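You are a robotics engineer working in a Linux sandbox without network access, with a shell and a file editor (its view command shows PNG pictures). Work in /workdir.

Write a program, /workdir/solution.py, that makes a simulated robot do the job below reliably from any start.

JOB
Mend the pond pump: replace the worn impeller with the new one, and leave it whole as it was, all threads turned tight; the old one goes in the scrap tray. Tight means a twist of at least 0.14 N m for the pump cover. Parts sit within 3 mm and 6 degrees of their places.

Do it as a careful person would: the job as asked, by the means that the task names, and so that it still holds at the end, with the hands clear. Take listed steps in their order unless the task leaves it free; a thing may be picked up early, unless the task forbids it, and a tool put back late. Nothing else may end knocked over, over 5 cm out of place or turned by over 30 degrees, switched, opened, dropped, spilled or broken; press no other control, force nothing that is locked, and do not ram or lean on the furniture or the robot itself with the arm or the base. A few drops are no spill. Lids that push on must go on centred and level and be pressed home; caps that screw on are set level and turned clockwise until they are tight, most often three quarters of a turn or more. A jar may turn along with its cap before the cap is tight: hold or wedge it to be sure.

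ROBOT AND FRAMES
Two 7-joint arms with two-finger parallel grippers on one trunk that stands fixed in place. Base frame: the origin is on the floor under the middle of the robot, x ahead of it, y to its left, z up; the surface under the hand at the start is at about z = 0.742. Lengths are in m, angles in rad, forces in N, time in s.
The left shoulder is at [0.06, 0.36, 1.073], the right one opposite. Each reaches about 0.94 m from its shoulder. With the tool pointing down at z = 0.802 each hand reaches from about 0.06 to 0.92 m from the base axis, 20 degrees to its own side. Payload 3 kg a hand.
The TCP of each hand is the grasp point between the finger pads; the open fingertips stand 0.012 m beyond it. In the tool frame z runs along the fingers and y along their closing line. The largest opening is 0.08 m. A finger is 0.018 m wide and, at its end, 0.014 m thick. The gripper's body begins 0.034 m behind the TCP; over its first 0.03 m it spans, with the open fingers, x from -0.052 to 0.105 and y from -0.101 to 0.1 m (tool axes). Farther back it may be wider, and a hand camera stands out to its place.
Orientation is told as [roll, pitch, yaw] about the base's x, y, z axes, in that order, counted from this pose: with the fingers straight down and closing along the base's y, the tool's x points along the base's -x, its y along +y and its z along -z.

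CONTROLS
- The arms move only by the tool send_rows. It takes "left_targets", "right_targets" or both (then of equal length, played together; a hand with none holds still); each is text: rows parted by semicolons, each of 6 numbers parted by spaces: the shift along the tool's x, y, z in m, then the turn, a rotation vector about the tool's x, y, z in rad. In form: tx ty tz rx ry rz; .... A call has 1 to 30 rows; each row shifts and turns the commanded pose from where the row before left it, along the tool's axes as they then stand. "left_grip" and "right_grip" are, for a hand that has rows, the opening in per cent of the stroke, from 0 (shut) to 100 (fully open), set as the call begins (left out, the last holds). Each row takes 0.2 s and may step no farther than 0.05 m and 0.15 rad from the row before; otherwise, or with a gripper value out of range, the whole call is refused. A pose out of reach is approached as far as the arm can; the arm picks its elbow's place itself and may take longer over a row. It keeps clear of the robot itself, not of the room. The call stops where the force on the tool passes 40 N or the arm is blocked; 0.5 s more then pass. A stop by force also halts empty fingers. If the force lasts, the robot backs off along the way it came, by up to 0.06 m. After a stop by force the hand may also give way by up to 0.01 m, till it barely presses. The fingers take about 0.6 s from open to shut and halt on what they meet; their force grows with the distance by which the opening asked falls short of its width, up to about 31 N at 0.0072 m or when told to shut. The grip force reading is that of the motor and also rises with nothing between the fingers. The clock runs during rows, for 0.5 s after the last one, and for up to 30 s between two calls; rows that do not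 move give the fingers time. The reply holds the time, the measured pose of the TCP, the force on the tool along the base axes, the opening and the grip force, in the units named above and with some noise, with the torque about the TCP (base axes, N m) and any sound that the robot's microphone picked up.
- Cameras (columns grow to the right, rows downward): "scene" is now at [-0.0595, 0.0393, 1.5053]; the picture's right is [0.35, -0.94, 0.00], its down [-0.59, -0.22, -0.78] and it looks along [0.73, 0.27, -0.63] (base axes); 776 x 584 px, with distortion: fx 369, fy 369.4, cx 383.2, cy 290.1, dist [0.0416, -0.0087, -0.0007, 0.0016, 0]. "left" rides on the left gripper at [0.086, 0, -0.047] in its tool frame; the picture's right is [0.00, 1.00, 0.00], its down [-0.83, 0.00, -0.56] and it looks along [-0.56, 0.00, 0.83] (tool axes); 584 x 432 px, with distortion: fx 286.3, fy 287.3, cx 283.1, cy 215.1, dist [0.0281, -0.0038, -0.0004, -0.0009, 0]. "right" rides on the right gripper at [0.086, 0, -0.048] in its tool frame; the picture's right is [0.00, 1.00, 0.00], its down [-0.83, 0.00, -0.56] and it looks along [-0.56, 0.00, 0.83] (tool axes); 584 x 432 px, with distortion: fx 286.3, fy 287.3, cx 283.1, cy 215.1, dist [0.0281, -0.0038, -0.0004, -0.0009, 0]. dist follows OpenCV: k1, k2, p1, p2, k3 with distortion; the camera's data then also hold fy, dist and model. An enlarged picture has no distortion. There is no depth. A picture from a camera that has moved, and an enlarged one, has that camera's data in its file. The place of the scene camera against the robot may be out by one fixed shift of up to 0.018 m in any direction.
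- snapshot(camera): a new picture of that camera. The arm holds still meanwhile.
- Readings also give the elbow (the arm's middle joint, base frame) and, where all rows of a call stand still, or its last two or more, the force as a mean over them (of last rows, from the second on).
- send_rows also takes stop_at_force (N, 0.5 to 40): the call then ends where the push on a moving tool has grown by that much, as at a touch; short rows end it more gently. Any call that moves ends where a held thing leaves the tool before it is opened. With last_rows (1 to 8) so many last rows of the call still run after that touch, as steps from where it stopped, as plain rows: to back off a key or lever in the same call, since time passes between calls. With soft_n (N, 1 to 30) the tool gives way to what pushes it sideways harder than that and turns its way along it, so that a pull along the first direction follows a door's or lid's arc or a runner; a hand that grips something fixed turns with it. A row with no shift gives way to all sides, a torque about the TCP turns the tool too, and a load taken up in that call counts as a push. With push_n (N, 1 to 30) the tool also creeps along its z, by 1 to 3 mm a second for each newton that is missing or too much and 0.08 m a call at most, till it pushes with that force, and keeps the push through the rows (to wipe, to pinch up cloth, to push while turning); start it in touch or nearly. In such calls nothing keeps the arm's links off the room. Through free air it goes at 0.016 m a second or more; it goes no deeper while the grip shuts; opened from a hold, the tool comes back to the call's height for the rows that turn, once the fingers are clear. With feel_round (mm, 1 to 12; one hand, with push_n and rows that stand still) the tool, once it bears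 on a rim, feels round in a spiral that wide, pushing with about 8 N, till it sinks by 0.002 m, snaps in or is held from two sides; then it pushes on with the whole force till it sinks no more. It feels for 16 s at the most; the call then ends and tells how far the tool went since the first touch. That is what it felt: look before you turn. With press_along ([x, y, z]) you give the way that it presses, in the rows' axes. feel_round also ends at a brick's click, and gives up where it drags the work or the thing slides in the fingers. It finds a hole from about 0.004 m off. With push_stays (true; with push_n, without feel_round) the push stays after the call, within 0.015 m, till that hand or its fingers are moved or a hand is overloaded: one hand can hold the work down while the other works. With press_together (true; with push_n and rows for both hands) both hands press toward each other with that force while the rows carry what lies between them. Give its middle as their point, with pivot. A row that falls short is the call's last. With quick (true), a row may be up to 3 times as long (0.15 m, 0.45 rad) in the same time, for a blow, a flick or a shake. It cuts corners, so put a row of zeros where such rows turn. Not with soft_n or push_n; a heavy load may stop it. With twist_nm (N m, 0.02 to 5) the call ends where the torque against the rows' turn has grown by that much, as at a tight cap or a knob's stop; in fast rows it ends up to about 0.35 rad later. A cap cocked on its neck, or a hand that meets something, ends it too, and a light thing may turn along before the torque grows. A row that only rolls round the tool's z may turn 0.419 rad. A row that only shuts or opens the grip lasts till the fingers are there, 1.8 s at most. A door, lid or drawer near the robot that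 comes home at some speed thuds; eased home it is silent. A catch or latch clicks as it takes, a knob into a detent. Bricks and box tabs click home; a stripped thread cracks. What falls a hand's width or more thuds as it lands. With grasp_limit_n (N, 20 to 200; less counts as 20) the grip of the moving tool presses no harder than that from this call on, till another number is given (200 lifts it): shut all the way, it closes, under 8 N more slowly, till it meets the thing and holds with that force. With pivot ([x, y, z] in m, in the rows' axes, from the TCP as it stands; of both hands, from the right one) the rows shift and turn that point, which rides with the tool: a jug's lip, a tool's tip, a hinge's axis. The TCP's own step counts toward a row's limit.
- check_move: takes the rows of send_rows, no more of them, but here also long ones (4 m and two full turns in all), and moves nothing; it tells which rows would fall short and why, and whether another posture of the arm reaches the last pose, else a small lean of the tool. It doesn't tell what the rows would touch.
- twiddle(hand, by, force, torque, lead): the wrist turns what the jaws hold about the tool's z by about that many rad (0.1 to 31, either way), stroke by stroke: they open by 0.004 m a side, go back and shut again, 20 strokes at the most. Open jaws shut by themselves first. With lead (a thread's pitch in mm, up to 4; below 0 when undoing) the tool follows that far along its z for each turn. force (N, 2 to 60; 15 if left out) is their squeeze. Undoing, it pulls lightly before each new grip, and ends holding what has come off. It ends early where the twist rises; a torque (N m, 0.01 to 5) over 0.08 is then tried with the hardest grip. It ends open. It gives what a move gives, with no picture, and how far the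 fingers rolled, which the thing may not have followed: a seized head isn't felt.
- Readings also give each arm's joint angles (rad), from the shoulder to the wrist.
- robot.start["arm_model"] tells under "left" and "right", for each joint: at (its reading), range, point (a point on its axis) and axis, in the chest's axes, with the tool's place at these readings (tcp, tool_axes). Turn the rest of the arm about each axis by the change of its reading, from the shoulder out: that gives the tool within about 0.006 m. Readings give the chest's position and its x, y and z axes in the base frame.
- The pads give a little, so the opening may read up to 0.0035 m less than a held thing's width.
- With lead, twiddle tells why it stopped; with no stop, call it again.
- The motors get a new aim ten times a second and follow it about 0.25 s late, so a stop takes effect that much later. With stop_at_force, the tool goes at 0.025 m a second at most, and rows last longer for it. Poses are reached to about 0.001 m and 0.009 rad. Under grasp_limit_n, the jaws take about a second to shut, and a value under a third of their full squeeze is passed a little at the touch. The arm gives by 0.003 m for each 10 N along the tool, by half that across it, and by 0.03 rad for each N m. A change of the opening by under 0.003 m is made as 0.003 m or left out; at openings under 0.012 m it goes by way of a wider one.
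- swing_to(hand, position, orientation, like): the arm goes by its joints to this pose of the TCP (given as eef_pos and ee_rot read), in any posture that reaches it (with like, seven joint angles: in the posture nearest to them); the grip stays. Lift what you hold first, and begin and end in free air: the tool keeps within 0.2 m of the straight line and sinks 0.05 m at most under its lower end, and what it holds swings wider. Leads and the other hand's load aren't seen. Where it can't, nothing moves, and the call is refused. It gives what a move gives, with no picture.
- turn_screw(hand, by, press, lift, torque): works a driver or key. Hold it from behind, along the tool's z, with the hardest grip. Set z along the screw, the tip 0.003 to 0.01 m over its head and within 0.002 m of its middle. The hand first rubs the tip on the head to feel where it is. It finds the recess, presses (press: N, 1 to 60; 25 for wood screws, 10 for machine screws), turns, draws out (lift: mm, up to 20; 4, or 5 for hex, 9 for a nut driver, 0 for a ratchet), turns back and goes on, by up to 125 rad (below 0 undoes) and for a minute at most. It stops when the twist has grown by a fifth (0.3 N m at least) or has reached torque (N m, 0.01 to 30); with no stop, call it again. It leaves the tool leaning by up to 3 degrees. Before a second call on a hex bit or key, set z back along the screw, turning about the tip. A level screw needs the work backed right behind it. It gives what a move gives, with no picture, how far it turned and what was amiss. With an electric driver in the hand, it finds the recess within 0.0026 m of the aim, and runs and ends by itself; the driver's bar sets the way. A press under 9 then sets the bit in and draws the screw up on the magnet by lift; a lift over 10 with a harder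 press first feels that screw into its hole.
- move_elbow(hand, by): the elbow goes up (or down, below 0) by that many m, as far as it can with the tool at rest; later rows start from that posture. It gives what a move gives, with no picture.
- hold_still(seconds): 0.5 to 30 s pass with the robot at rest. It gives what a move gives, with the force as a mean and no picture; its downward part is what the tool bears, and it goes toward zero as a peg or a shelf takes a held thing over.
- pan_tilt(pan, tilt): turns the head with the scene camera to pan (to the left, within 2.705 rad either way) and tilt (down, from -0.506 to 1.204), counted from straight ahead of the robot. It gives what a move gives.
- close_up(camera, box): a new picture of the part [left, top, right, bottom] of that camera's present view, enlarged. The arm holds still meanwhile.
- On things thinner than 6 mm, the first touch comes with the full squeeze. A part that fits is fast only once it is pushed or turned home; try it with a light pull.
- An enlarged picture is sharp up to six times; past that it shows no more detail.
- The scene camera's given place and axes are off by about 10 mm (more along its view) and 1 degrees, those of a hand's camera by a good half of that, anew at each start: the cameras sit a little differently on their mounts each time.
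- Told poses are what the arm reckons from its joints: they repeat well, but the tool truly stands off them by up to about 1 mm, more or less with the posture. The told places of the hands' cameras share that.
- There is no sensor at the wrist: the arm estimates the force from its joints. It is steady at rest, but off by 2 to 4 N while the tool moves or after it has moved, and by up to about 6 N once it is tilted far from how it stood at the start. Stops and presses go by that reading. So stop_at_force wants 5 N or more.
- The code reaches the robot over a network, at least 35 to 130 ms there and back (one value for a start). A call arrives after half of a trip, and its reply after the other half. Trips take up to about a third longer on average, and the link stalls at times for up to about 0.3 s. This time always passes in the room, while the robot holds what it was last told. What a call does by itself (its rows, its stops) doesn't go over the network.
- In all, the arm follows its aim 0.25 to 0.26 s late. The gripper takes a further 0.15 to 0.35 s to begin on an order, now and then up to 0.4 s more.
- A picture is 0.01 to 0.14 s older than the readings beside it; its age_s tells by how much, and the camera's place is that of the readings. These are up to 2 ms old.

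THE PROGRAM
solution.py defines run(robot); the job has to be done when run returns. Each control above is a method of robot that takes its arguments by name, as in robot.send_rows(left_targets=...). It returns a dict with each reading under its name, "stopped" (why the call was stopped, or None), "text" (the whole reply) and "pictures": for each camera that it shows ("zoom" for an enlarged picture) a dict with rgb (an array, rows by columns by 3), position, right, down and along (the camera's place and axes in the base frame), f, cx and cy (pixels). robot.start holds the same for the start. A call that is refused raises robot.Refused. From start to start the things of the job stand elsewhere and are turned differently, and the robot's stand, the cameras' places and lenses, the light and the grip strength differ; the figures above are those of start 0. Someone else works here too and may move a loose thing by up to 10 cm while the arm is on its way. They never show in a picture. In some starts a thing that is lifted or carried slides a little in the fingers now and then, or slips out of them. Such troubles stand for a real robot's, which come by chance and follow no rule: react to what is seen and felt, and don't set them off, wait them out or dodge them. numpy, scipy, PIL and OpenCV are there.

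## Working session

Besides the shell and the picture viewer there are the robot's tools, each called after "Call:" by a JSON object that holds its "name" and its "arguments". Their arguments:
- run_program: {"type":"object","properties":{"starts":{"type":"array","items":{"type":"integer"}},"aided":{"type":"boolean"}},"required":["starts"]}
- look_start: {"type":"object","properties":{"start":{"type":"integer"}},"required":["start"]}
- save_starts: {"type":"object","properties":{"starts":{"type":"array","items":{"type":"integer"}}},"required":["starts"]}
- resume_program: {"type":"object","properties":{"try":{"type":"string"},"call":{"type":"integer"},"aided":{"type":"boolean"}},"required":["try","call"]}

Start 0 reads:
t: 0.0
left_eef_pos: [0.5992, 0.3404, 1.0552]
left_ee_rot: [0.0, 0.0, 0.0]
left_ft_force: [0.0, 0.0, 0.0]
left_torque: [0.0, 0.0, 0.0]
left_finger_gap: 0.08
left_grip_force: 0.1
left_joint angles: [0.038, -0.009, -0.002, 2.121, 0.0, 1.028, 0.035]
left_elbow: [0.14, 0.3571, 1.3898]
right_eef_pos: [0.5982, -0.185, 1.0719]
right_ee_rot: [0.0, 0.0, 0.0]
right_ft_force: [0.0, 0.0, 0.0]
right_torque: [0.0, 0.0, 0.0]
right_finger_gap: 0.08
right_grip_force: 0.0
right_joint angles: [0.232, 0.056, 0.084, 1.998, -0.005, 1.089, 0.319]
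right_elbow: [0.155, -0.33, 1.3838]
chest position: [0.0001, 0.0002, 1.0731]
chest axes: [[1.0, -0.0002, 0.0], [0.0002, 1.0, 0.0], [0.0, 0.0, 1.0]]
head pan, tilt: [0.36, 0.677]
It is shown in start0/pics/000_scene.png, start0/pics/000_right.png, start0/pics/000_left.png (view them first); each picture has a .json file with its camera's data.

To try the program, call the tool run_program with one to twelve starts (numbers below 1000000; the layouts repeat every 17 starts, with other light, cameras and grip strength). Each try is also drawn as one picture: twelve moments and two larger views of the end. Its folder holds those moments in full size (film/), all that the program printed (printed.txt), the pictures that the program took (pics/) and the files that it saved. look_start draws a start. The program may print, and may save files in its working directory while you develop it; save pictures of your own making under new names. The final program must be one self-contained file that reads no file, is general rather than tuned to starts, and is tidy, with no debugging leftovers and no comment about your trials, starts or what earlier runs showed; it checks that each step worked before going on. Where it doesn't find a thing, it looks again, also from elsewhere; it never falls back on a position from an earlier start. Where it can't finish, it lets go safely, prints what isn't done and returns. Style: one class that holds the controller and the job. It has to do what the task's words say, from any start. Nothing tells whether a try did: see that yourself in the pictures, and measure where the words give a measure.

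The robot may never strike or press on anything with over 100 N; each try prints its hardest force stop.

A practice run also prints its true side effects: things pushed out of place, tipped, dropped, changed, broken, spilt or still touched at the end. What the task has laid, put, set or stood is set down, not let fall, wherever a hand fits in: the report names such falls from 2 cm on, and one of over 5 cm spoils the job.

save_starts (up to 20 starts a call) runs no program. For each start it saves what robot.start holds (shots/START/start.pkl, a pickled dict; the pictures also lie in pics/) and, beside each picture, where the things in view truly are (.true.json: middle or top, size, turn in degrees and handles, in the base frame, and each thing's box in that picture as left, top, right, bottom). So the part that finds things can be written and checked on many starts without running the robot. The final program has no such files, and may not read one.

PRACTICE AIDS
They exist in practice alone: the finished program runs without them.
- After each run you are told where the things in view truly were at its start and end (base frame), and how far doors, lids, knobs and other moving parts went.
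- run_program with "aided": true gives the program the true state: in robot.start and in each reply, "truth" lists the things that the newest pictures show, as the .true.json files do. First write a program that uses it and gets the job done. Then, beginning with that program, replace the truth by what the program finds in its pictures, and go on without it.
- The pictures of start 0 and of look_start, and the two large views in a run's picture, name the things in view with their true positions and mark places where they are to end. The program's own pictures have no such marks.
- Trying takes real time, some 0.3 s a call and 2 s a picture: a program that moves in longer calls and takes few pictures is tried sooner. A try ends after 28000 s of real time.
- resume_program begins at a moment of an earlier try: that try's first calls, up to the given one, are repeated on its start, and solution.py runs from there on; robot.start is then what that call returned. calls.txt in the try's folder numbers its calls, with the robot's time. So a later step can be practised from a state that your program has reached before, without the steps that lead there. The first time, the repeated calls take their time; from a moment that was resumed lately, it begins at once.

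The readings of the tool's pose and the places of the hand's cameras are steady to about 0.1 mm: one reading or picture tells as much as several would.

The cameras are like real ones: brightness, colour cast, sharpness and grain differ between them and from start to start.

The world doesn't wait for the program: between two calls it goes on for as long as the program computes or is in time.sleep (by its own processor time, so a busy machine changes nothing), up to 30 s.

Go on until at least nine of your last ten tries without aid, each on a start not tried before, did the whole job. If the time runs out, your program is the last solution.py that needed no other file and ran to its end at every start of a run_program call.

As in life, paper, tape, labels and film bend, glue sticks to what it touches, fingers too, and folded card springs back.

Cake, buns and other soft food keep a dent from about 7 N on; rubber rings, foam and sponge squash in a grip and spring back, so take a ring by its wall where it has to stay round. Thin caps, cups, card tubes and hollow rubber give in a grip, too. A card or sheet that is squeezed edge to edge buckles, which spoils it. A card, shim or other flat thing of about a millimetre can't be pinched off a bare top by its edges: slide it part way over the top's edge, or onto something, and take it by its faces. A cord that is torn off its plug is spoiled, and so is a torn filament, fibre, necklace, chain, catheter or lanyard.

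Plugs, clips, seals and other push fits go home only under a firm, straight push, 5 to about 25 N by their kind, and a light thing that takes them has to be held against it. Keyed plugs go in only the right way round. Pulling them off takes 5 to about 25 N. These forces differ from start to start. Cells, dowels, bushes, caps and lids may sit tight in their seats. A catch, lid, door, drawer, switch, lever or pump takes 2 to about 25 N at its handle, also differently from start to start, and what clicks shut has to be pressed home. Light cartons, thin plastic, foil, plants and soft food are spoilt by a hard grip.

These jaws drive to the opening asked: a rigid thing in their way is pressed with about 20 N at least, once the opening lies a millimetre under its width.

```bash
cd /workdir; ls -laR . | head -50; cat start0/pics/*.json; nproc; free -g; python3 -V; pip list 2>/dev/null
```

```text
.:
total 16
drwxr-xr-x  4 agent agent 4096 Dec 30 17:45 .
drwxr-xr-x 22 root  root  4096 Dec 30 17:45 ..
drwxr-xr-x  2 agent agent 4096 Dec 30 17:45 pics
drwxr-xr-x  3 agent agent 4096 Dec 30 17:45 start0

./pics:
total 8
drwxr-xr-x 2 agent agent 4096 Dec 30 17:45 .
drwxr-xr-x 4 agent agent 4096 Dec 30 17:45 ..

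./start0:
total 12
drwxr-xr-x 3 agent agent 4096 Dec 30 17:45 .
drwxr-xr-x 4 agent agent 4096 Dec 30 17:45 ..
drwxr-xr-x 2 agent agent 4096 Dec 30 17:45 pics

./start0/pics:
total 1228
drwxr-xr-x 2 agent agent   4096 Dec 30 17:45 .
drwxr-xr-x 3 agent agent   4096 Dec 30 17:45 ..
-rw-r--r-- 1 agent agent    276 Jan  1  1970 000_left.json
-rw-r--r-- 1 agent agent 364080 Jan  1  1970 000_left.png
-rw-r--r-- 1 agent agent    278 Jan  1  1970 000_right.json
-rw-r--r-- 1 agent agent 285159 Jan  1  1970 000_right.png
-rw-r--r-- 1 agent agent    278 Jan  1  1970 000_scene.json
-rw-r--r-- 1 agent agent 585361 Jan  1  1970 000_scene.png
{"position": [0.513, 0.3393, 1.1017], "right": [0.0006, 1.0, -0.0006], "down": [0.8259, -0.0001, 0.5638], "along": [0.5638, -0.0008, -0.8259], "f": 286.3, "cx": 283.1, "cy": 215.1, "fy": 287.3, "dist": [0.0281, -0.0038, -0.0004, -0.0009, 0], "model": "radial", "age_s": 0.117}{"position": [0.5118, -0.1844, 1.1204], "right": [0.0005, 1.0, -0.0003], "down": [0.8262, -0.0002, 0.5634], "along": [0.5633, -0.0006, -0.8262], "f": 286.3, "cx": 283.1, "cy": 215.1, "fy": 287.3, "dist": [0.0281, -0.0038, -0.0004, -0.0009, 0], "model": "radial", "age_s": 0.112}{"position": [-0.0595, 0.0393, 1.5053], "right": [0.3515, -0.9362, 0.0], "down": [-0.5869, -0.2204, -0.7791], "along": [0.7294, 0.2738, -0.6269], "f": 369.0, "cx": 383.2, "cy": 290.1, "fy": 369.4, "dist": [0.0416, -0.0087, -0.0007, 0.0016, 0], "model": "radial", "age_s": 0.112}2
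               total        used        free      shared  buff/cache   available
Mem:               3           0           3           0           0           3
Swap:              0           0           0
Python 3.13.15
```

View /workdir/start0/pics/000_scene.png

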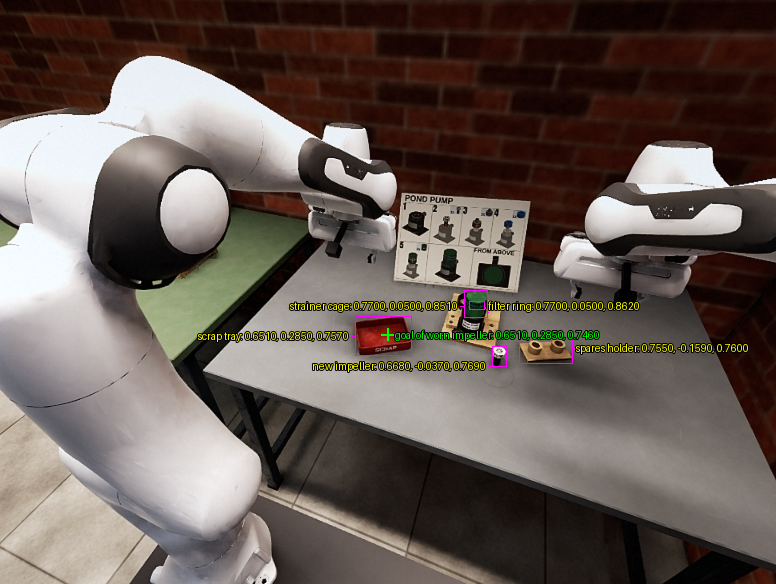

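View /workdir/start0/pics/000_right.png

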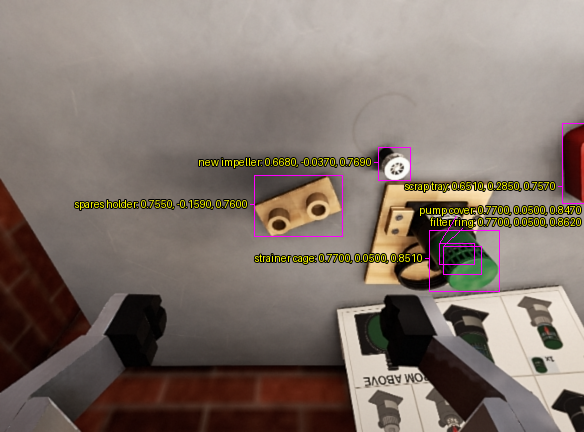

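View /workdir/start0/pics/000_left.png

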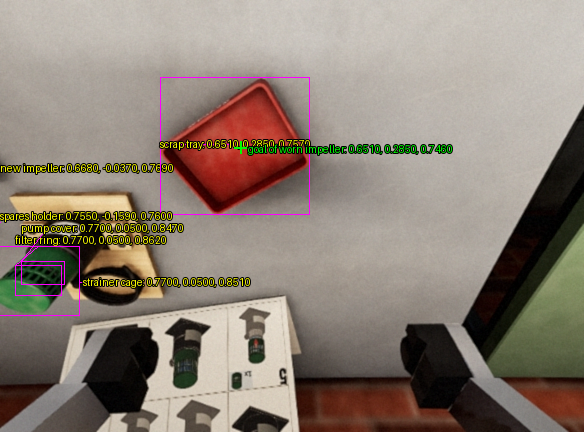

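Call:
{"name": "save_starts", "arguments": {"starts": [0,1,2,3,4,5,6,7,8,9,10,11,12,13,14,15,16]}}

```text
shots/0: start.pkl, pics/000_scene.true.json, pics/000_right.true.json, pics/000_left.true.json
shots/1: start.pkl, pics/000_scene.true.json, pics/000_right.true.json, pics/000_left.true.json
shots/2: start.pkl, pics/000_scene.true.json, pics/000_right.true.json, pics/000_left.true.json
shots/3: start.pkl, pics/000_scene.true.json, pics/000_right.true.json, pics/000_left.true.json
shots/4: start.pkl, pics/000_scene.true.json, pics/000_right.true.json, pics/000_left.true.json
shots/5: start.pkl, pics/000_scene.true.json, pics/000_right.true.json, pics/000_left.true.json
shots/6: start.pkl, pics/000_scene.true.json, pics/000_right.true.json, pics/000_left.true.json
shots/7: start.pkl, pics/000_scene.true.json, pics/000_right.true.json, pics/000_left.true.json
shots/8: start.pkl, pics/000_scene.true.json, pics/000_right.true.json, pics/000_left.true.json
shots/9: start.pkl, pics/000_scene.true.json, pics/000_right.true.json, pics/000_left.true.json
shots/10: start.pkl, pics/000_scene.true.json, pics/000_right.true.json, pics/000_left.true.json
shots/11: start.pkl, pics/000_scene.true.json, pics/000_right.true.json, pics/000_left.true.json
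shots/12: start.pkl, pics/000_scene.true.json, pics/000_right.true.json, pics/000_left.true.json
shots/13: start.pkl, pics/000_scene.true.json, pics/000_right.true.json, pics/000_left.true.json
shots/14: start.pkl, pics/000_scene.true.json, pics/000_right.true.json, pics/000_left.true.json
shots/15: start.pkl, pics/000_scene.true.json, pics/000_right.true.json, pics/000_left.true.json
shots/16: start.pkl, pics/000_scene.true.json, pics/000_right.true.json, pics/000_left.true.json
```

```bash
cd /workdir; cat > solution.py <<'EOF'
import numpy as np, pickle
from PIL import Image
def run(robot):
    s=robot.start
    print({k:v for k,v in s.items() if k!='pictures'})
    print({k:{a:b for a,b in v.items() if a!='rgb'} for k,v in s['pictures'].items()})
    r=robot.close_up(camera='scene',box=[385,185,545,305])
    print(r['text'])
    print({k:{a:b for a,b in v.items() if a!='rgb'} for k,v in r['pictures'].items()})
    r=robot.close_up(camera='scene',box=[395,190,475,250])
    r=robot.close_up(camera='scene',box=[455,190,535,250])
    r=robot.close_up(camera='scene',box=[390,235,470,295])
    r=robot.close_up(camera='scene',box=[455,235,535,295])
    r=robot.close_up(camera='scene',box=[430,280,550,370])
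    r=robot.close_up(camera='right',box=[350,130,530,300])
    print(r['text'])
    print(dir(robot))
EOF
```

```text
(no output)
```

Call:
{"name": "run_program", "arguments": {"starts": [0], "aided": true}}

```text
start 0: the program ran to its end; ended at 0 s after 7 calls; force stops 0; side effects: none; picture: runs/002_start0/film.png
truly, at the start (base frame, m): new impeller middle [0.668, -0.037, 0.769], turned 158.0 degrees; filter ring middle [0.77, 0.05, 0.862], turned -90.0 degrees; pump cover middle [0.77, 0.05, 0.847], turned -90.0 degrees; strainer cage middle [0.77, 0.05, 0.851], turned -90.0 degrees; scrap tray top [0.651, 0.285, 0.746], turned -60.0 degrees; scrap tray middle [0.651, 0.285, 0.757], turned -60.0 degrees; spares holder middle [0.755, -0.159, 0.76], turned -65.0 degrees
truly, at the end (base frame, m): new impeller middle [0.668, -0.037, 0.769], turned 158.0 degrees; filter ring middle [0.77, 0.05, 0.862], turned -90.0 degrees; pump cover middle [0.77, 0.05, 0.847], turned -90.0 degrees; strainer cage middle [0.77, 0.05, 0.851], turned -90.0 degrees; scrap tray top [0.651, 0.285, 0.746], turned -60.0 degrees; scrap tray middle [0.651, 0.285, 0.757], turned -60.0 degrees; spares holder middle [0.755, -0.159, 0.76], turned -65.0 degrees
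[-2.86234, 2.86234], [0.10472, 3.03687], [-2.86234, 2.86234], [-0.57596, 3.12414], [-3.64774, 2.07694]], 'point': [[0.06, -0.36, 0.0], [0.06, -0.36, 0.0], [0.0771, -0.356, 0.3155], [0.1553, -0.3303, 0.3109], [0.5149, -0.2122, 0.206], [0.5149, -0.2122, 0.206], [0.5984, -0.1846, 0.0989]], 'axis': [[0.0, 0.0, 1.0], [-0.2309, 0.973, 0.0], [0.054, 0.0128, 0.9985], [-0.3109, 0.9504, 0.0046], [0.8414, 0.2775, -0.4637], [-0.3133, 0.9497, 0.0], [-0.0003, -0.0001, -1.0]], 'slides': [False, False, False, False, False, False, False], 'tcp': [0.5984, -0.1846, -0.0011], 'tool_axes': [[-1.0, 0.0, 0.0003], [0.0, 1.0, -0.0001], [-0.0003, -0.0001, -1.0]]}}}
{'scene': {'position': array([-0.0595,  0.0393,  1.5053]), 'right': array([ 0.3515, -0.9362,  0.    ]), 'down': array([-0.5869, -0.2204, -0.7791]), 'along': array([ 0.7294,  0.2738, -0.6269]), 'f': 369.0, 'cx': 383.2, 'cy': 290.1, 'fy': 369.4, 'dist': array([ 0.0416, -0.0087, -0.0007,  0.0016,  0.    ]), 'model': 'radial', 'age_s': 0.112}, 'right': {'position': array([ 0.5118, -0.1844,  1.1204]), 'right': array([ 5.e-04,  1.e+00, -3.e-04]), 'down': array([ 8.262e-01, -2.000e-04,  5.634e-01]), 'along': array([ 5.633e-01, -6.000e-04, -8.262e-01]), 'f': 286.3, 'cx': 283.1, 'cy': 215.1, 'fy': 287.3, 'dist': array([ 0.0281, -0.0038, -0.0004, -0.0009,  0.    ]), 'model': 'radial', 'age_s': 0.112}, 'left': {'position': array([0.513 , 0.3393, 1.1017]), 'right': array([ 6.e-04,  1.e+00, -6.e-04]), 'down': array([ 8.259e-01, -1.000e-04,  5.638e-01]), 'along': array([ 5.638e-01, -8.000e-04, -8.259e-01]), 'f': 286.3, 'cx': 283.1, 'cy': 215.1, 'fy': 287.3, 'dist': array([ 0.0281, -0.0038, -0.0004, -0.0009,  0.    ]), 'model': 'radial', 'age_s': 0.117}}
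4.88 times; it has an f, cx and cy of its own
{'zoom': {'position': array([-0.0595,  0.0393,  1.5053]), 'right': array([ 0.3517, -0.9361,  0.    ]), 'down': array([-0.5869, -0.2205, -0.7791]), 'along': array([ 0.7293,  0.274 , -0.6269]), 'f': 1802.4, 'cx': -7.8, 'cy': 510.9, 'age_s': 0.115}}
2.59 times; it has an f, cx and cy of its own
['Refused', '__class__', '__delattr__', '__dict__', '__dir__', '__doc__', '__eq__', '__firstlineno__', '__format__', '__ge__', '__getattr__', '__getattribute__', '__getstate__', '__gt__', '__hash__', '__init__', '__init_subclass__', '__le__', '__lt__', '__module__', '__ne__', '__new__', '__reduce__', '__reduce_ex__', '__repr__', '__setattr__', '__sizeof__', '__static_attributes__', '__str__', '__subclasshook__', '__weakref__', '_answer', '_n', 'start']
```

```bash
cd /workdir; ls -R runs | head -60; cat runs/002_start0/printed.txt | head -c 6000; echo; cat runs/002_start0/calls.txt; cat shots/0/pics/000_scene.true.json; ls -R shots/0
```

```text
runs:
002_start0

runs/002_start0:
calls.txt
film
film.png
pics
printed.txt
solution.py

runs/002_start0/film:
00_0s.png
01_0s.png
02_0s.png
03_0s.png
04_0s.png
05_0s.png
06_0s.png
07_0s.png
08_0s.png
09_0s.png
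10_0s.png
11_0s.png

runs/002_start0/pics:
000_left.json
000_left.png
000_right.json
000_right.png
000_scene.json
000_scene.png
001_zoom.json
001_zoom.png
002_zoom.json
002_zoom.png
003_zoom.json
003_zoom.png
004_zoom.json
004_zoom.png
005_zoom.json
005_zoom.png
006_zoom.json
006_zoom.png
007_zoom.json
007_zoom.png
{'stopped': None, 'text': 't: 0.0\nleft_eef_pos: [0.5992, 0.3404, 1.0552]\nleft_ee_rot: [0.0, 0.0, 0.0]\nleft_ft_force: [0.0, 0.0, 0.0]\nleft_torque: [0.0, 0.0, 0.0]\nleft_finger_gap: 0.08\nleft_grip_force: 0.1\nleft_joint angles: [0.038, -0.009, -0.002, 2.121, 0.0, 1.028, 0.035]\nleft_elbow: [0.14, 0.3571, 1.3898]\nright_eef_pos: [0.5982, -0.185, 1.0719]\nright_ee_rot: [0.0, 0.0, 0.0]\nright_ft_force: [0.0, 0.0, 0.0]\nright_torque: [0.0, 0.0, 0.0]\nright_finger_gap: 0.08\nright_grip_force: 0.0\nright_joint angles: [0.232, 0.056, 0.084, 1.998, -0.005, 1.089, 0.319]\nright_elbow: [0.155, -0.33, 1.3838]\nchest position: [0.0001, 0.0002, 1.0731]\nchest axes: [[1.0, -0.0002, 0.0], [0.0002, 1.0, 0.0], [0.0, 0.0, 1.0]]\nhead pan, tilt: [0.36, 0.677]', 't': 0.0, 'left_eef_pos': [0.5992, 0.3404, 1.0552], 'left_ee_rot': [0.0, 0.0, 0.0], 'left_ft_force': [0.0, 0.0, 0.0], 'left_torque': [0.0, 0.0, 0.0], 'left_finger_gap': 0.08, 'left_grip_force': 0.1, 'left_joint angles': [0.038, -0.009, -0.002, 2.121, 0.0, 1.028, 0.035], 'left_elbow': [0.14, 0.3571, 1.3898], 'right_eef_pos': [0.5982, -0.185, 1.0719], 'right_ee_rot': [0.0, 0.0, 0.0], 'right_ft_force': [0.0, 0.0, 0.0], 'right_torque': [0.0, 0.0, 0.0], 'right_finger_gap': 0.08, 'right_grip_force': 0.0, 'right_joint angles': [0.232, 0.056, 0.084, 1.998, -0.005, 1.089, 0.319], 'right_elbow': [0.155, -0.33, 1.3838], 'chest position': [0.0001, 0.0002, 1.0731], 'chest axes': [[1.0, -0.0002, 0.0], [0.0002, 1.0, 0.0], [0.0, 0.0,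 1.0]], 'head pan, tilt': [0.36, 0.677], 'truth': [{'name': 'new impeller', 'centre': [0.668, -0.037, 0.769], 'size': [0.031, 0.031, 0.053], 'yaw': 158.0, 'tilt': 0, 'foot_top_z': [0.742, 0.795]}, {'name': 'filter ring', 'centre': [0.77, 0.05, 0.862], 'size': [0.047, 0.047, 0.024], 'yaw': -90.0, 'tilt': 0, 'foot_top_z': [0.85, 0.874]}, {'name': 'pump cover', 'centre': [0.77, 0.05, 0.847], 'size': [0.048, 0.048, 0.047], 'yaw': -90.0, 'tilt': 0, 'foot_top_z': [0.823, 0.87]}, {'name': 'strainer cage', 'centre': [0.77, 0.05, 0.851], 'size': [0.056, 0.056, 0.056], 'yaw': -90.0, 'tilt': 0, 'foot_top_z': [0.823, 0.879]}, {'name': 'scrap tray', 'top': [0.651, 0.285, 0.746], 'size': [0.14, 0.1], 'yaw': -60.0}, {'name': 'scrap tray', 'centre': [0.651, 0.285, 0.757], 'size': [0.15, 0.11, 0.03], 'yaw': -60.0, 'tilt': 0, 'foot_top_z': [0.742, 0.772]}, {'name': 'spares holder', 'centre': [0.755, -0.159, 0.76], 'size': [0.124, 0.064, 0.036], 'yaw': -65.0, 'tilt': 0, 'foot_top_z': [0.742, 0.778]}], 'arm_model': {'left': {'at': [0.03857, -0.00803, -0.00262, 2.12092, 0.00017, 1.02852, 0.0356], 'range': [[-2.86234, 2.86234], [-1.72788, 1.72788], [-2.86234, 2.86234], [0.10472, 3.03687], [-2.86234, 2.86234], [-0.57596, 3.12414], [-3.64774, 2.07694]], 'point': [[0.06, 0.36, 0.0], [0.06, 0.36, 0.0], [0.0575, 0.3601, 0.316], [0.1399, 0.3571, 0.3166], [0.5112, 0.3438, 0.1892], [0.5112, 0.3438, 0.1892], [0.5992, 0.3406, 0.0822]], 'axis': [[0.0, 0.0, -1.0], [0.0385, 0.9993, 0.0], [0.0079, -0.0003, -1.0], [0.0359, 0.9994, 0.0], [-0.8561, 0.0308, 0.516], [0.0358, 0.9994, -0.0001], [-0.0002, 0.0001, 1.0]], 'slides': [False, False, False, False, False, False, False], 'tcp': [0.5992, 0.3406, -0.0178], 'tool_axes': [[-1.0, 0.0002, -0.0002], [0.0002, 1.0, -0.0001], [0.0002, -0.0001, -1.0]]}, 'right': {'at':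 [0.233, 0.0555, 0.08325, 1.9977, -0.00524, 1.08891, 0.3187], 'range': [[-2.86234, 2.86234], [-1.72788, 1.72788], [-2.86234, 2.86234], [0.10472, 3.03687], [-2.86234, 2.86234], [-0.57596, 3.12414], [-3.64774, 2.07694]], 'point': [[0.06, -0.36, 0.0], [0.06, -0.36, 0.0], [0.0771, -0.356, 0.3155], [0.1553, -0.3303, 0.3109], [0.5149, -0.2122, 0.206], [0.5149, -0.2122, 0.206], [0.5984, -0.1846, 0.0989]], 'axis': [[0.0, 0.0, 1.0], [-0.2309, 0.973, 0.0], [0.054, 0.0128, 0.9985], [-0.3109, 0.9504, 0.0046], [0.8414, 0.2775, -0.4637], [-0.3133, 0.9497, 0.0], [-0.0003, -0.0001, -1.0]], 'slides': [False, False, False, False, False, False, False], 'tcp': [0.5984, -0.1846, -0.0011], 'tool_axes': [[-1.0, 0.0, 0.0003], [0.0, 1.0, -0.0001], [-0.0003, -0.0001, -1.0]]}}}
{'scene': {'position': array([-0.0595,  0.0393,  1.5053]), 'right': array([ 0.3515, -0.9362,  0.    ]), 'down': array([-0.5869, -0.2204, -0.7791]), 'along': array([ 0.7294,  0.2738, -0.6269]), 'f': 369.0, 'cx': 383.2, 'cy': 290.1, 'fy': 369.4, 'dist': array([ 0.0416, -0.0087, -0.0007,  0.0016,  0.    ]), 'model': 'radial', 'age_s': 0.112}, 'right': {'position': array([ 0.5118, -0.1844,  1.1204]), 'right': array([ 5.e-04,  1.e+00, -3.e-04]), 'down': array([ 8.262e-01, -2.000e-04,  5.634e-01]), 'along': array([ 5.633e-01, -6.000e-04, -8.262e-01]), 'f': 286.3, 'cx': 283.1, 'cy': 215.1, 'fy': 287.3, 'dist': array([ 0.0281, -0.0038, -0.0004, -0.0009,  0.    ]), 'model': 'radial', 'age_s': 0.112}, 'left': {'position': array([0.513 , 0.3393, 1.1017]), 'right': array([ 6.e-04,  1.e+00, -6.e-04]), 'down': array([ 8.259e-01, -1.000e-04,  5.638e-01]), 'along': array([ 5.638e-01, -8.000e-04, -8.259e-01]), 'f': 286.3, 'cx': 283.1, 'cy': 215.1, 'fy': 287.3, 'dist': array([ 0.0281, -0.0038, -0.0004, -0.0009,  0.    ]), 'model': 'radial',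 'age_s': 0.117}}
4.88 times; it has an f, cx and cy of its own
{'zoom': {'position': array([-0.0595,  0.0393,  1.5053]), 'right': array([ 0.3517, -0.9361,  0.    ]), 'down': array([-0.5869, -0.2205, -0.7791]), 'along': array([ 0.7293,  0.274 , -0.6269]), 'f': 1802.4, 'cx': -7.8, 'cy': 510.9, 'age_s': 0.115}}
2.59 times; it has an f, cx and cy of its own
['Refused', '__class__', '__delattr__', '__dict__', '__dir__', '__doc__', '__eq__', '__firstlineno__', '__format__', '__ge__', '__getattr__', '__getattribute__', '__getstate__', '__gt__', '__hash__', '__init__', '__init_subclass__', '__le__', '__lt__', '__module__', '__ne__', '__new__', '__reduce__', '__reduce_ex__', '__repr__', '__setattr__', '__sizeof__', '__static_attributes__', '__str__', '__subclasshook__', '__weakref__', '_answer', '_n', 'start']

1 0.1 s close_up
2 0.1 s close_up
3 0.2 s close_up
4 0.2 s close_up
5 0.3 s close_up
6 0.4 s close_up
7 0.4 s close_up
{"time_s": 0.0, "things": [{"name": "new impeller", "centre": [0.668, -0.037, 0.769], "size": [0.031, 0.031, 0.053], "yaw": 158.0, "tilt": 0, "foot_top_z": [0.742, 0.795], "box": [492, 346, 506, 366]}, {"name": "filter ring", "centre": [0.77, 0.05, 0.862], "size": [0.047, 0.047, 0.024], "yaw": -90.0, "tilt": 0, "foot_top_z": [0.85, 0.874], "box": [469, 301, 484, 309]}, {"name": "pump cover", "centre": [0.77, 0.05, 0.847], "size": [0.048, 0.048, 0.047], "yaw": -90.0, "tilt": 0, "foot_top_z": [0.823, 0.87]}, {"name": "strainer cage", "centre": [0.77, 0.05, 0.851], "size": [0.056, 0.056, 0.056], "yaw": -90.0, "tilt": 0, "foot_top_z": [0.823, 0.879], "box": [464, 290, 487, 317]}, {"name": "scrap tray", "top": [0.651, 0.285, 0.746], "size": [0.14, 0.1], "yaw": -60.0}, {"name": "scrap tray", "centre": [0.651, 0.285, 0.757], "size": [0.15, 0.11, 0.03], "yaw": -60.0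, "tilt": 0, "foot_top_z": [0.742, 0.772], "box": [355, 316, 411, 355]}, {"name": "spares holder", "centre": [0.755, -0.159, 0.76], "size": [0.124, 0.064, 0.036], "yaw": -65.0, "tilt": 0, "foot_top_z": [0.742, 0.778], "box": [519, 339, 572, 363]}]}shots/0:
pics
start.pkl

shots/0/pics:
000_left.json
000_left.png
000_left.true.json
000_right.json
000_right.png
000_right.true.json
000_scene.json
000_scene.png
000_scene.true.json
```

View /workdir/runs/002_start0/pics/001_zoom.png

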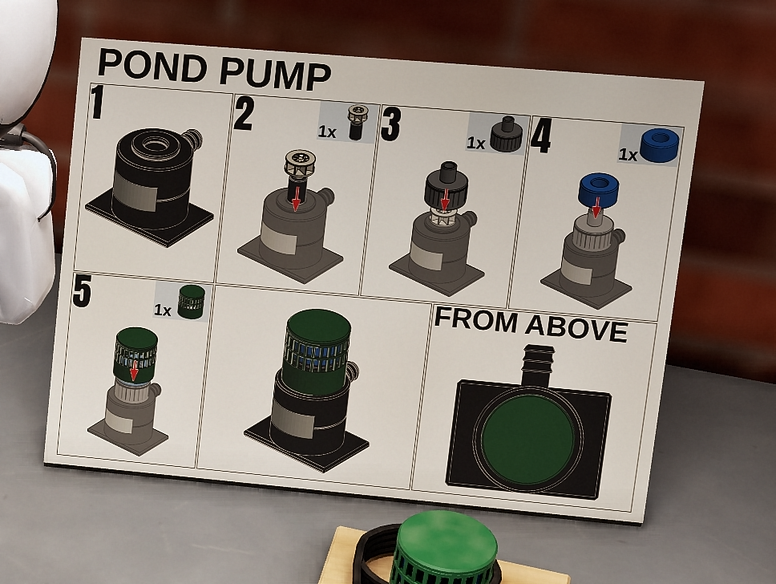

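View /workdir/runs/002_start0/pics/006_zoom.png

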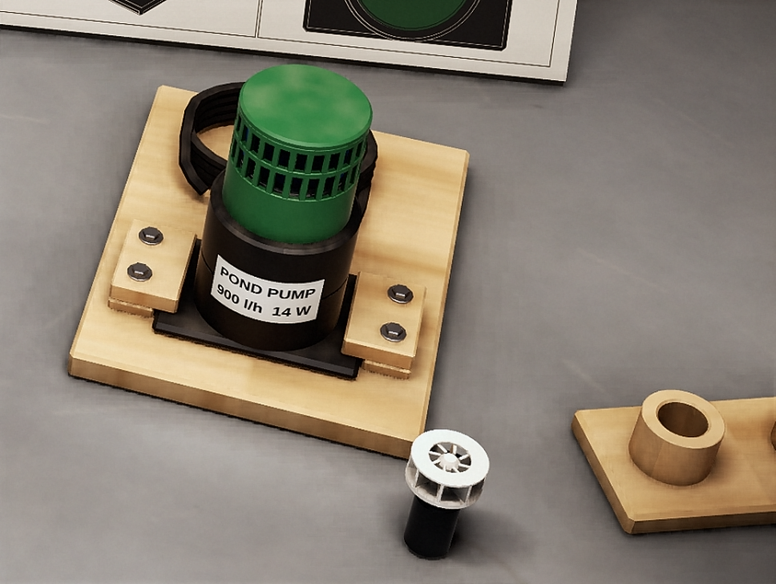

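View /workdir/runs/002_start0/pics/007_zoom.png

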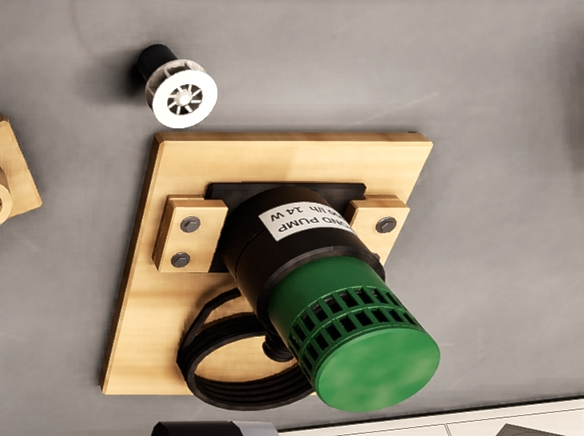

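View /workdir/runs/002_start0/film.png

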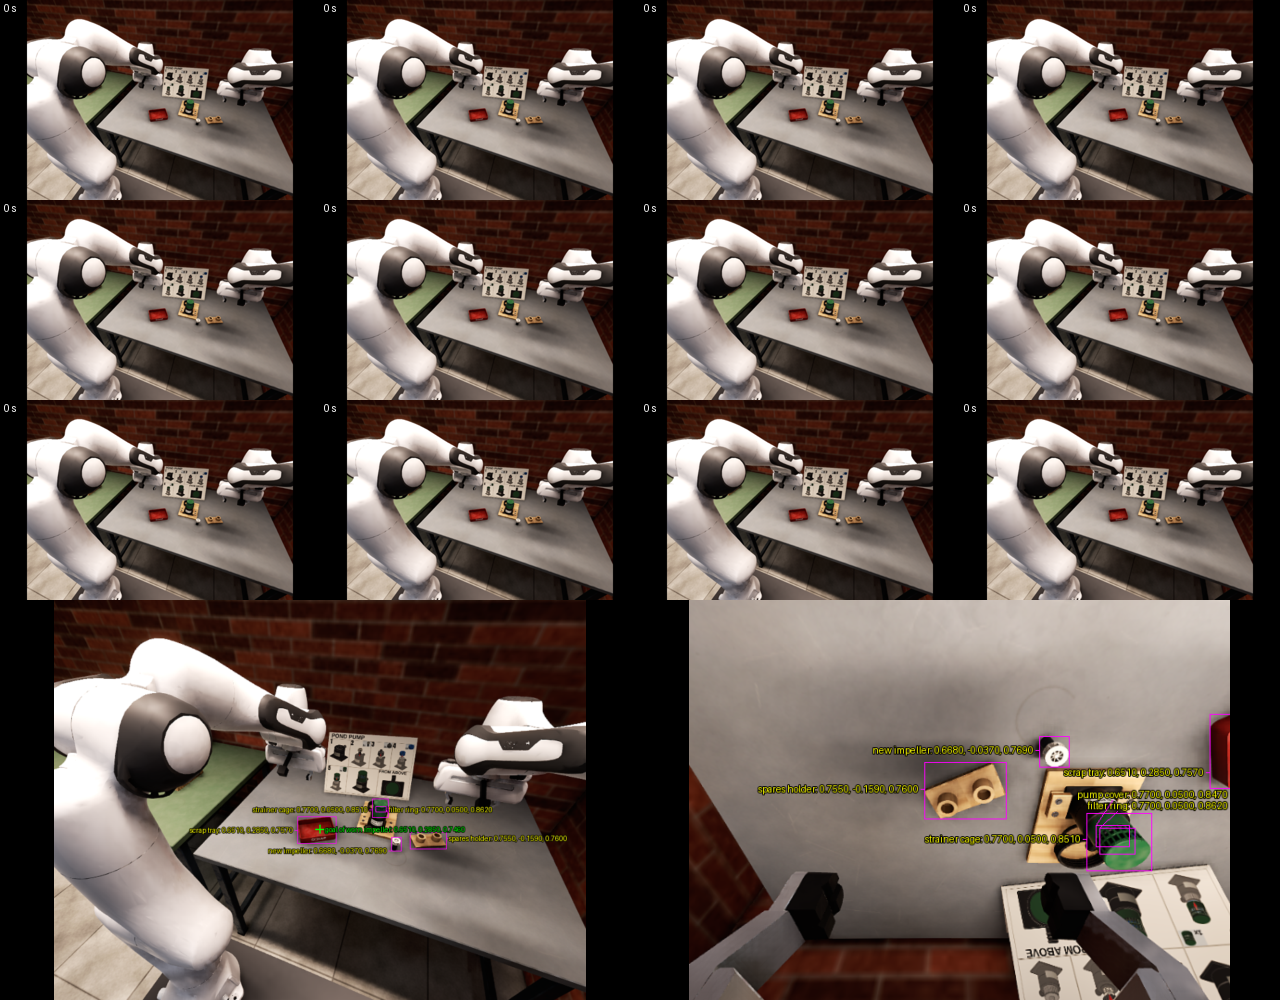

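```bash
cd /workdir; cat > /tmp/ov.py <<'EOF'
import json,pickle,numpy as np
from PIL import Image
for s in range(17):
    st=pickle.load(open(f'shots/{s}/start.pkl','rb'))
    th={}
    for c in ('scene','left','right'):
        for t in json.load(open(f'shots/{s}/pics/000_{c}.true.json'))['things']:
            if 'centre' in t: th[t['name']]=t
    print(s,'L',st['left_eef_pos'],st['left_ee_rot'],'R',st['right_eef_pos'],st['right_ee_rot'],st['head pan, tilt'],st['chest position'], st['pictures']['scene']['position'],st['pictures']['scene']['f'],st['pictures']['left']['f'])
    for k,t in th.items(): print('    ',k,t['centre'],t['size'],t['yaw'],t['tilt'],t['foot_top_z'])
ims=[Image.open(f'shots/{s}/pics/000_scene.png') for s in range(17)]
for j in range(3):
    W=Image.new('RGB',(776*2,584*3))
    for i,im in enumerate(ims[j*6:j*6+6]): W.paste(im,((i%2)*776,(i//2)*584))
    W.save(f'/tmp/ov{j}.png')
EOF
python3 /tmp/ov.py
```

```text
0 L [0.5992, 0.3404, 1.0552] [0.0, 0.0, 0.0] R [0.5982, -0.185, 1.0719] [0.0, 0.0, 0.0] [0.36, 0.677] [0.0001, 0.0002, 1.0731] [-0.0595  0.0393  1.5053] 369.0 286.3
     new impeller [0.668, -0.037, 0.769] [0.031, 0.031, 0.053] 158.0 0 [0.742, 0.795]
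     filter ring [0.77, 0.05, 0.862] [0.047, 0.047, 0.024] -90.0 0 [0.85, 0.874]
     pump cover [0.77, 0.05, 0.847] [0.048, 0.048, 0.047] -90.0 0 [0.823, 0.87]
     strainer cage [0.77, 0.05, 0.851] [0.056, 0.056, 0.056] -90.0 0 [0.823, 0.879]
     scrap tray [0.651, 0.285, 0.757] [0.15, 0.11, 0.03] -60.0 0 [0.742, 0.772]
     spares holder [0.755, -0.159, 0.76] [0.124, 0.064, 0.036] -65.0 0 [0.742, 0.778]
1 L [0.6032, 0.185, 1.1184] [0.0, 0.0, 0.0] R [0.5539, -0.2574, 1.1036] [0.0, 0.0, 0.0] [0.077, 0.75] [-0.0002, 0.0, 1.0729] [-0.0573  0.0082  1.4973] 284.1 286.3
     new impeller [0.816, -0.241, 0.769] [0.031, 0.031, 0.053] 70.0 0 [0.742, 0.795]
     filter ring [0.77, -0.1, 0.862] [0.047, 0.047, 0.024] -90.0 0 [0.85, 0.874]
     pump cover [0.77, -0.1, 0.847] [0.048, 0.048, 0.047] -90.0 0 [0.823, 0.87]
     strainer cage [0.77, -0.1, 0.851] [0.056, 0.056, 0.056] -90.0 0 [0.823, 0.879]
     spares holder [0.667, -0.293, 0.76] [0.124, 0.064, 0.036] -67.0 0 [0.742, 0.778]
     scrap tray [0.674, 0.157, 0.757] [0.15, 0.11, 0.03] -72.0 0 [0.742, 0.772]
2 L [0.6334, 0.1761, 1.0851] [0.002, 0.0, 0.0] R [0.5821, -0.2226, 1.0863] [0.0, 0.0, 0.0] [0.045, 0.78] [-0.0, -0.0002, 1.0729] [-0.059   0.0048  1.4942] 305.7 286.3
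     new impeller [0.562, -0.165, 0.769] [0.031, 0.031, 0.053] 164.0 0 [0.742, 0.795]
     filter ring [0.67, -0.05, 0.862] [0.047, 0.047, 0.024] -90.0 0 [0.85, 0.874]
     pump cover [0.67, -0.05, 0.847] [0.048, 0.048, 0.047] -90.0 0 [0.823, 0.87]
     strainer cage [0.67, -0.05, 0.851] [0.056, 0.056, 0.056] -90.0 0 [0.823, 0.879]
     spares holder [0.674, -0.206, 0.76] [0.124, 0.064, 0.036] -87.0 0 [0.742, 0.778]
     scrap tray [0.739, 0.189, 0.757] [0.15, 0.11, 0.03] -54.0 0 [0.742, 0.772]
3 L [0.6163, 0.2088, 1.0239] [0.0, 0.0, 0.0] R [0.507, -0.1488, 1.0721] [0.0, 0.0, 0.0] [0.129, 0.787] [-0.0002, -0.0, 1.0732] [-0.0603  0.0136  1.4935] 359.4 286.3
     new impeller [0.608, -0.239, 0.755] [0.031, 0.031, 0.053] 137.0 81 [0.73, 0.781]
     filter ring [0.77, 0.0, 0.862] [0.047, 0.047, 0.024] -90.0 0 [0.85, 0.874]
     pump cover [0.77, 0.0, 0.847] [0.048, 0.048, 0.047] -90.0 0 [0.823, 0.87]
     strainer cage [0.77, 0.0, 0.851] [0.056, 0.056, 0.056] -90.0 0 [0.823, 0.879]
     scrap tray [0.676, 0.297, 0.757] [0.15, 0.11, 0.03] -57.0 0 [0.742, 0.772]
     spares holder [0.673, -0.153, 0.76] [0.124, 0.064, 0.036] -126.0 0 [0.742, 0.778]
4 L [0.4992, 0.287, 1.0259] [0.0, 0.0, 0.0] R [0.5581, -0.151, 1.0878] [-0.002, 0.002, 0.0] [0.234, 0.813] [0.0001, -0.0, 1.0729] [-0.064   0.0238  1.4907] 350.6 286.3
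     new impeller [0.619, -0.073, 0.769] [0.031, 0.031, 0.053] 45.0 0 [0.742, 0.795]
     filter ring [0.72, 0.0, 0.862] [0.047, 0.047, 0.024] -90.0 0 [0.85, 0.874]
     pump cover [0.72, 0.0, 0.847] [0.048, 0.048, 0.047] -90.0 0 [0.823, 0.87]
     strainer cage [0.72, 0.0, 0.851] [0.056, 0.056, 0.056] -90.0 0 [0.823, 0.879]
     scrap tray [0.575, 0.257, 0.757] [0.15, 0.11, 0.03] -87.0 0 [0.742, 0.772]
     spares holder [0.638, -0.209, 0.76] [0.124, 0.064, 0.036] -111.0 0 [0.742, 0.778]
5 L [0.6558, 0.1549, 1.0304] [0.0, 0.0, 0.002] R [0.4833, -0.2878, 1.0941] [0.0, 0.0, 0.0] [-0.091, 0.813] [0.0, 0.0001, 1.0731] [-0.0617 -0.0094  1.4907] 313.0 286.3
     new impeller [0.538, -0.364, 0.769] [0.031, 0.031, 0.053] 7.0 0 [0.742, 0.795]
     filter ring [0.67, -0.15, 0.862] [0.047, 0.047, 0.024] -90.0 0 [0.85, 0.874]
     pump cover [0.67, -0.15, 0.847] [0.048, 0.048, 0.047] -90.0 0 [0.823, 0.87]
     strainer cage [0.67, -0.15, 0.851] [0.056, 0.056, 0.056] -90.0 0 [0.823, 0.879]
     scrap tray [0.723, 0.023, 0.757] [0.15, 0.11, 0.03] -67.0 0 [0.742, 0.772]
     spares holder [0.585, -0.377, 0.76] [0.124, 0.064, 0.036] -116.0 0 [0.742, 0.778]
     pond pump leaflet [0.977, -0.07, 0.875] [0.42, 0.193, 0.265] -100.0 0 [0.742, 1.007]
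6 L [0.6243, 0.3148, 1.0754] [0.0, 0.0, 0.002] R [0.4753, -0.2312, 1.0558] [0.0, 0.0, 0.0] [0.01, 0.707] [-0.0001, -0.0, 1.073] [-5.420e-02  1.200e-03  1.502e+00] 320.8 286.3
     new impeller [0.823, -0.146, 0.769] [0.031, 0.031, 0.053] -33.0 0 [0.742, 0.795]
     filter ring [0.77, 0.0, 0.862] [0.047, 0.047, 0.024] -90.0 0 [0.85, 0.874]
     pump cover [0.77, 0.0, 0.847] [0.048, 0.048, 0.047] -90.0 0 [0.823, 0.87]
     strainer cage [0.77, 0.0, 0.851] [0.056, 0.056, 0.056] -90.0 0 [0.823, 0.879]
     spares holder [0.622, -0.062, 0.76] [0.124, 0.064, 0.036] -91.0 0 [0.742, 0.778]
     scrap tray [0.84, 0.198, 0.757] [0.15, 0.11, 0.03] -112.0 0 [0.742, 0.772]
7 L [0.5577, 0.1402, 1.0997] [0.0, 0.0, 0.002] R [0.5818, -0.3046, 1.0721] [0.0, 0.0, -0.002] [-0.065, 0.822] [0.0, 0.0001, 1.0732] [-0.0621 -0.0065  1.4899] 363.4 286.3
     new impeller [0.606, -0.186, 0.769] [0.031, 0.031, 0.053] 93.0 0 [0.742, 0.795]
     filter ring [0.67, -0.05, 0.862] [0.047, 0.047, 0.024] -90.0 0 [0.85, 0.874]
     pump cover [0.67, -0.05, 0.847] [0.048, 0.048, 0.047] -90.0 0 [0.823, 0.87]
     strainer cage [0.67, -0.05, 0.851] [0.056, 0.056, 0.056] -90.0 0 [0.823, 0.879]
     spares holder [0.555, -0.188, 0.76] [0.124, 0.064, 0.036] -92.0 0 [0.742, 0.778]
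     scrap tray [0.738, 0.141, 0.757] [0.15, 0.11, 0.03] -71.0 0 [0.742, 0.772]
8 L [0.6223, 0.2472, 1.0916] [0.0, 0.0, -0.002] R [0.4844, -0.2335, 1.0448] [0.0, 0.0, 0.0] [-0.11, 0.712] [0.0, -0.0001, 1.0731] [-0.0551 -0.012   1.5016] 287.4 286.3
     new impeller [0.686, -0.249, 0.769] [0.031, 0.031, 0.053] 119.0 0 [0.742, 0.795]
     filter ring [0.77, -0.05, 0.862] [0.047, 0.047, 0.024] -90.0 0 [0.85, 0.874]
     pump cover [0.77, -0.05, 0.847] [0.048, 0.048, 0.047] -90.0 0 [0.823, 0.87]
     strainer cage [0.77, -0.05, 0.851] [0.056, 0.056, 0.056] -90.0 0 [0.823, 0.879]
     spares holder [0.74, -0.266, 0.76] [0.124, 0.064, 0.036] -70.0 0 [0.742, 0.778]
     scrap tray [0.785, 0.122, 0.757] [0.15, 0.11, 0.03] -110.0 0 [0.742, 0.772]
9 L [0.5218, 0.177, 1.1313] [-0.002, 0.002, 0.002] R [0.5904, -0.2714, 1.0707] [0.0, 0.0, 0.0] [0.12, 0.791] [0.0, -0.0001, 1.0731] [-0.0604  0.0126  1.4931] 304.3 286.3
     new impeller [0.653, -0.225, 0.769] [0.031, 0.031, 0.053] 82.0 0 [0.742, 0.795]
     filter ring [0.77, -0.05, 0.862] [0.047, 0.047, 0.024] -90.0 0 [0.85, 0.874]
     pump cover [0.77, -0.05, 0.847] [0.048, 0.048, 0.047] -90.0 0 [0.823, 0.87]
     strainer cage [0.77, -0.05, 0.851] [0.056, 0.056, 0.056] -90.0 0 [0.823, 0.879]
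     scrap tray [0.666, 0.2, 0.757] [0.15, 0.11, 0.03] -112.0 0 [0.742, 0.772]
     spares holder [0.851, -0.285, 0.76] [0.124, 0.064, 0.036] -113.0 0 [0.742, 0.778]
10 L [0.4968, 0.1322, 1.0746] [0.0, 0.0, 0.0] R [0.5148, -0.3212, 1.0238] [0.0, 0.0, 0.002] [-0.017, 0.78] [0.0002, 0.0001, 1.073] [-0.0589 -0.0019  1.4942] 342.3 286.3
     new impeller [0.58, -0.33, 0.769] [0.031, 0.031, 0.053] 155.0 0 [0.742, 0.795]
     filter ring [0.67, -0.1, 0.862] [0.047, 0.047, 0.024] -90.0 0 [0.85, 0.874]
     pump cover [0.67, -0.1, 0.847] [0.048, 0.048, 0.047] -90.0 0 [0.823, 0.87]
     strainer cage [0.67, -0.1, 0.851] [0.056, 0.056, 0.056] -90.0 0 [0.823, 0.879]
     scrap tray [0.64, 0.161, 0.757] [0.15, 0.11, 0.03] -91.0 0 [0.742, 0.772]
     spares holder [0.771, -0.324, 0.76] [0.124, 0.064, 0.036] -93.0 0 [0.742, 0.778]
11 L [0.548, 0.2392, 1.0671] [0.0, 0.0, 0.002] R [0.5052, -0.2628, 1.1185] [0.0, 0.0, -0.002] [-0.052, 0.894] [-0.0002, -0.0, 1.0729] [-0.0675 -0.005   1.4827] 293.6 286.3
     new impeller [0.685, -0.117, 0.769] [0.031, 0.031, 0.053] -46.0 0 [0.742, 0.795]
     filter ring [0.62, 0.0, 0.862] [0.047, 0.047, 0.024] -90.0 0 [0.85, 0.874]
     pump cover [0.62, 0.0, 0.847] [0.048, 0.048, 0.047] -90.0 0 [0.823, 0.87]
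     strainer cage [0.62, 0.0, 0.851] [0.056, 0.056, 0.056] -90.0 0 [0.823, 0.879]
     scrap tray [0.685, 0.16, 0.757] [0.15, 0.11, 0.03] -86.0 0 [0.742, 0.772]
     spares holder [0.538, -0.123, 0.76] [0.124, 0.064, 0.036] -79.0 0 [0.742, 0.778]
12 L [0.5025, 0.2125, 1.1247] [0.0, 0.0, 0.0] R [0.6157, -0.1886, 1.0838] [0.0, 0.0, 0.0] [0.099, 0.773] [-0.0, -0.0, 1.0729] [-0.0589  0.0104  1.495 ] 371.6 286.3
     new impeller [0.758, -0.1, 0.769] [0.031, 0.031, 0.053] -11.0 0 [0.742, 0.795]
     filter ring [0.72, 0.0, 0.862] [0.047, 0.047, 0.024] -90.0 0 [0.85, 0.874]
     pump cover [0.72, 0.0, 0.847] [0.048, 0.048, 0.047] -90.0 0 [0.823, 0.87]
     strainer cage [0.72, 0.0, 0.851] [0.056, 0.056, 0.056] -90.0 0 [0.823, 0.879]
     spares holder [0.572, -0.072, 0.76] [0.124, 0.064, 0.036] -118.0 0 [0.742, 0.778]
     scrap tray [0.621, 0.192, 0.757] [0.15, 0.11, 0.03] -53.0 0 [0.742, 0.772]
13 L [0.6312, 0.2136, 1.0499] [0.0, 0.0, -0.002] R [0.5884, -0.2342, 1.0669] [0.0, 0.0, 0.0] [-0.052, 0.789] [0.0001, 0.0001, 1.0731] [-0.0597 -0.0054  1.4933] 322.0 286.3
     new impeller [0.617, -0.279, 0.769] [0.031, 0.031, 0.053] -108.0 0 [0.742, 0.795]
     filter ring [0.72, -0.05, 0.862] [0.047, 0.047, 0.024] -90.0 0 [0.85, 0.874]
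     pump cover [0.72, -0.05, 0.847] [0.048, 0.048, 0.047] -90.0 0 [0.823, 0.87]
     strainer cage [0.72, -0.05, 0.851] [0.056, 0.056, 0.056] -90.0 0 [0.823, 0.879]
     scrap tray [0.592, 0.197, 0.757] [0.15, 0.11, 0.03] -89.0 0 [0.742, 0.772]
     spares holder [0.783, -0.238, 0.76] [0.124, 0.064, 0.036] -72.0 0 [0.742, 0.778]
14 L [0.6114, 0.179, 1.1001] [0.0, -0.002, -0.002] R [0.5057, -0.2817, 1.0566] [0.0, 0.0, -0.002] [-0.01, 0.773] [-0.0, -0.0, 1.073] [-5.8500e-02 -1.0000e-03  1.4949e+00] 331.5 286.3
     new impeller [0.593, -0.24, 0.769] [0.031, 0.031, 0.053] 1.0 0 [0.742, 0.795]
     filter ring [0.72, -0.1, 0.862] [0.047, 0.047, 0.024] -90.0 0 [0.85, 0.874]
     pump cover [0.72, -0.1, 0.847] [0.048, 0.048, 0.047] -90.0 0 [0.823, 0.87]
     strainer cage [0.72, -0.1, 0.851] [0.056, 0.056, 0.056] -90.0 0 [0.823, 0.879]
     spares holder [0.705, -0.266, 0.76] [0.124, 0.064, 0.036] -105.0 0 [0.742, 0.778]
     scrap tray [0.747, 0.122, 0.757] [0.15, 0.11, 0.03] -60.0 0 [0.742, 0.772]
15 L [0.5109, 0.2241, 1.0877] [0.0, 0.0, 0.0] R [0.6125, -0.3027, 1.093] [0.0, 0.004, 0.0] [0.119, 0.759] [0.0, 0.0001, 1.073] [-0.0582  0.0126  1.4964] 324.3 286.3
     new impeller [0.748, 0.041, 0.769] [0.031, 0.031, 0.053] -78.0 0 [0.742, 0.795]
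     filter ring [0.72, -0.05, 0.862] [0.047, 0.047, 0.024] -90.0 0 [0.85, 0.874]
     pump cover [0.72, -0.05, 0.847] [0.048, 0.048, 0.047] -90.0 0 [0.823, 0.87]
     strainer cage [0.72, -0.05, 0.851] [0.056, 0.056, 0.056] -90.0 0 [0.823, 0.879]
     scrap tray [0.653, 0.231, 0.757] [0.15, 0.11, 0.03] -104.0 0 [0.742, 0.772]
     spares holder [0.73, -0.217, 0.76] [0.124, 0.064, 0.036] -56.0 0 [0.742, 0.778]
16 L [0.6362, 0.1472, 1.1194] [0.0, 0.0, 0.0] R [0.5103, -0.3234, 1.0307] [0.0, -0.002, 0.0] [0.016, 0.829] [0.0001, -0.0001, 1.0731] [-0.0624  0.0016  1.4892] 398.4 286.3
     new impeller [0.625, -0.23, 0.769] [0.031, 0.031, 0.053] -34.0 0 [0.742, 0.795]
     filter ring [0.57, -0.1, 0.862] [0.047, 0.047, 0.024] -90.0 0 [0.85, 0.874]
     pump cover [0.57, -0.1, 0.847] [0.048, 0.048, 0.047] -90.0 0 [0.823, 0.87]
     strainer cage [0.57, -0.1, 0.851] [0.056, 0.056, 0.056] -90.0 0 [0.823, 0.879]
     spares holder [0.491, -0.263, 0.76] [0.124, 0.064, 0.036] -95.0 0 [0.742, 0.778]
     scrap tray [0.614, 0.178, 0.757] [0.15, 0.11, 0.03] -62.0 0 [0.742, 0.772]
     pond pump leaflet [0.85, 0.0, 0.875] [0.42, 0.193, 0.265] -94.0 0 [0.742, 1.007]
```

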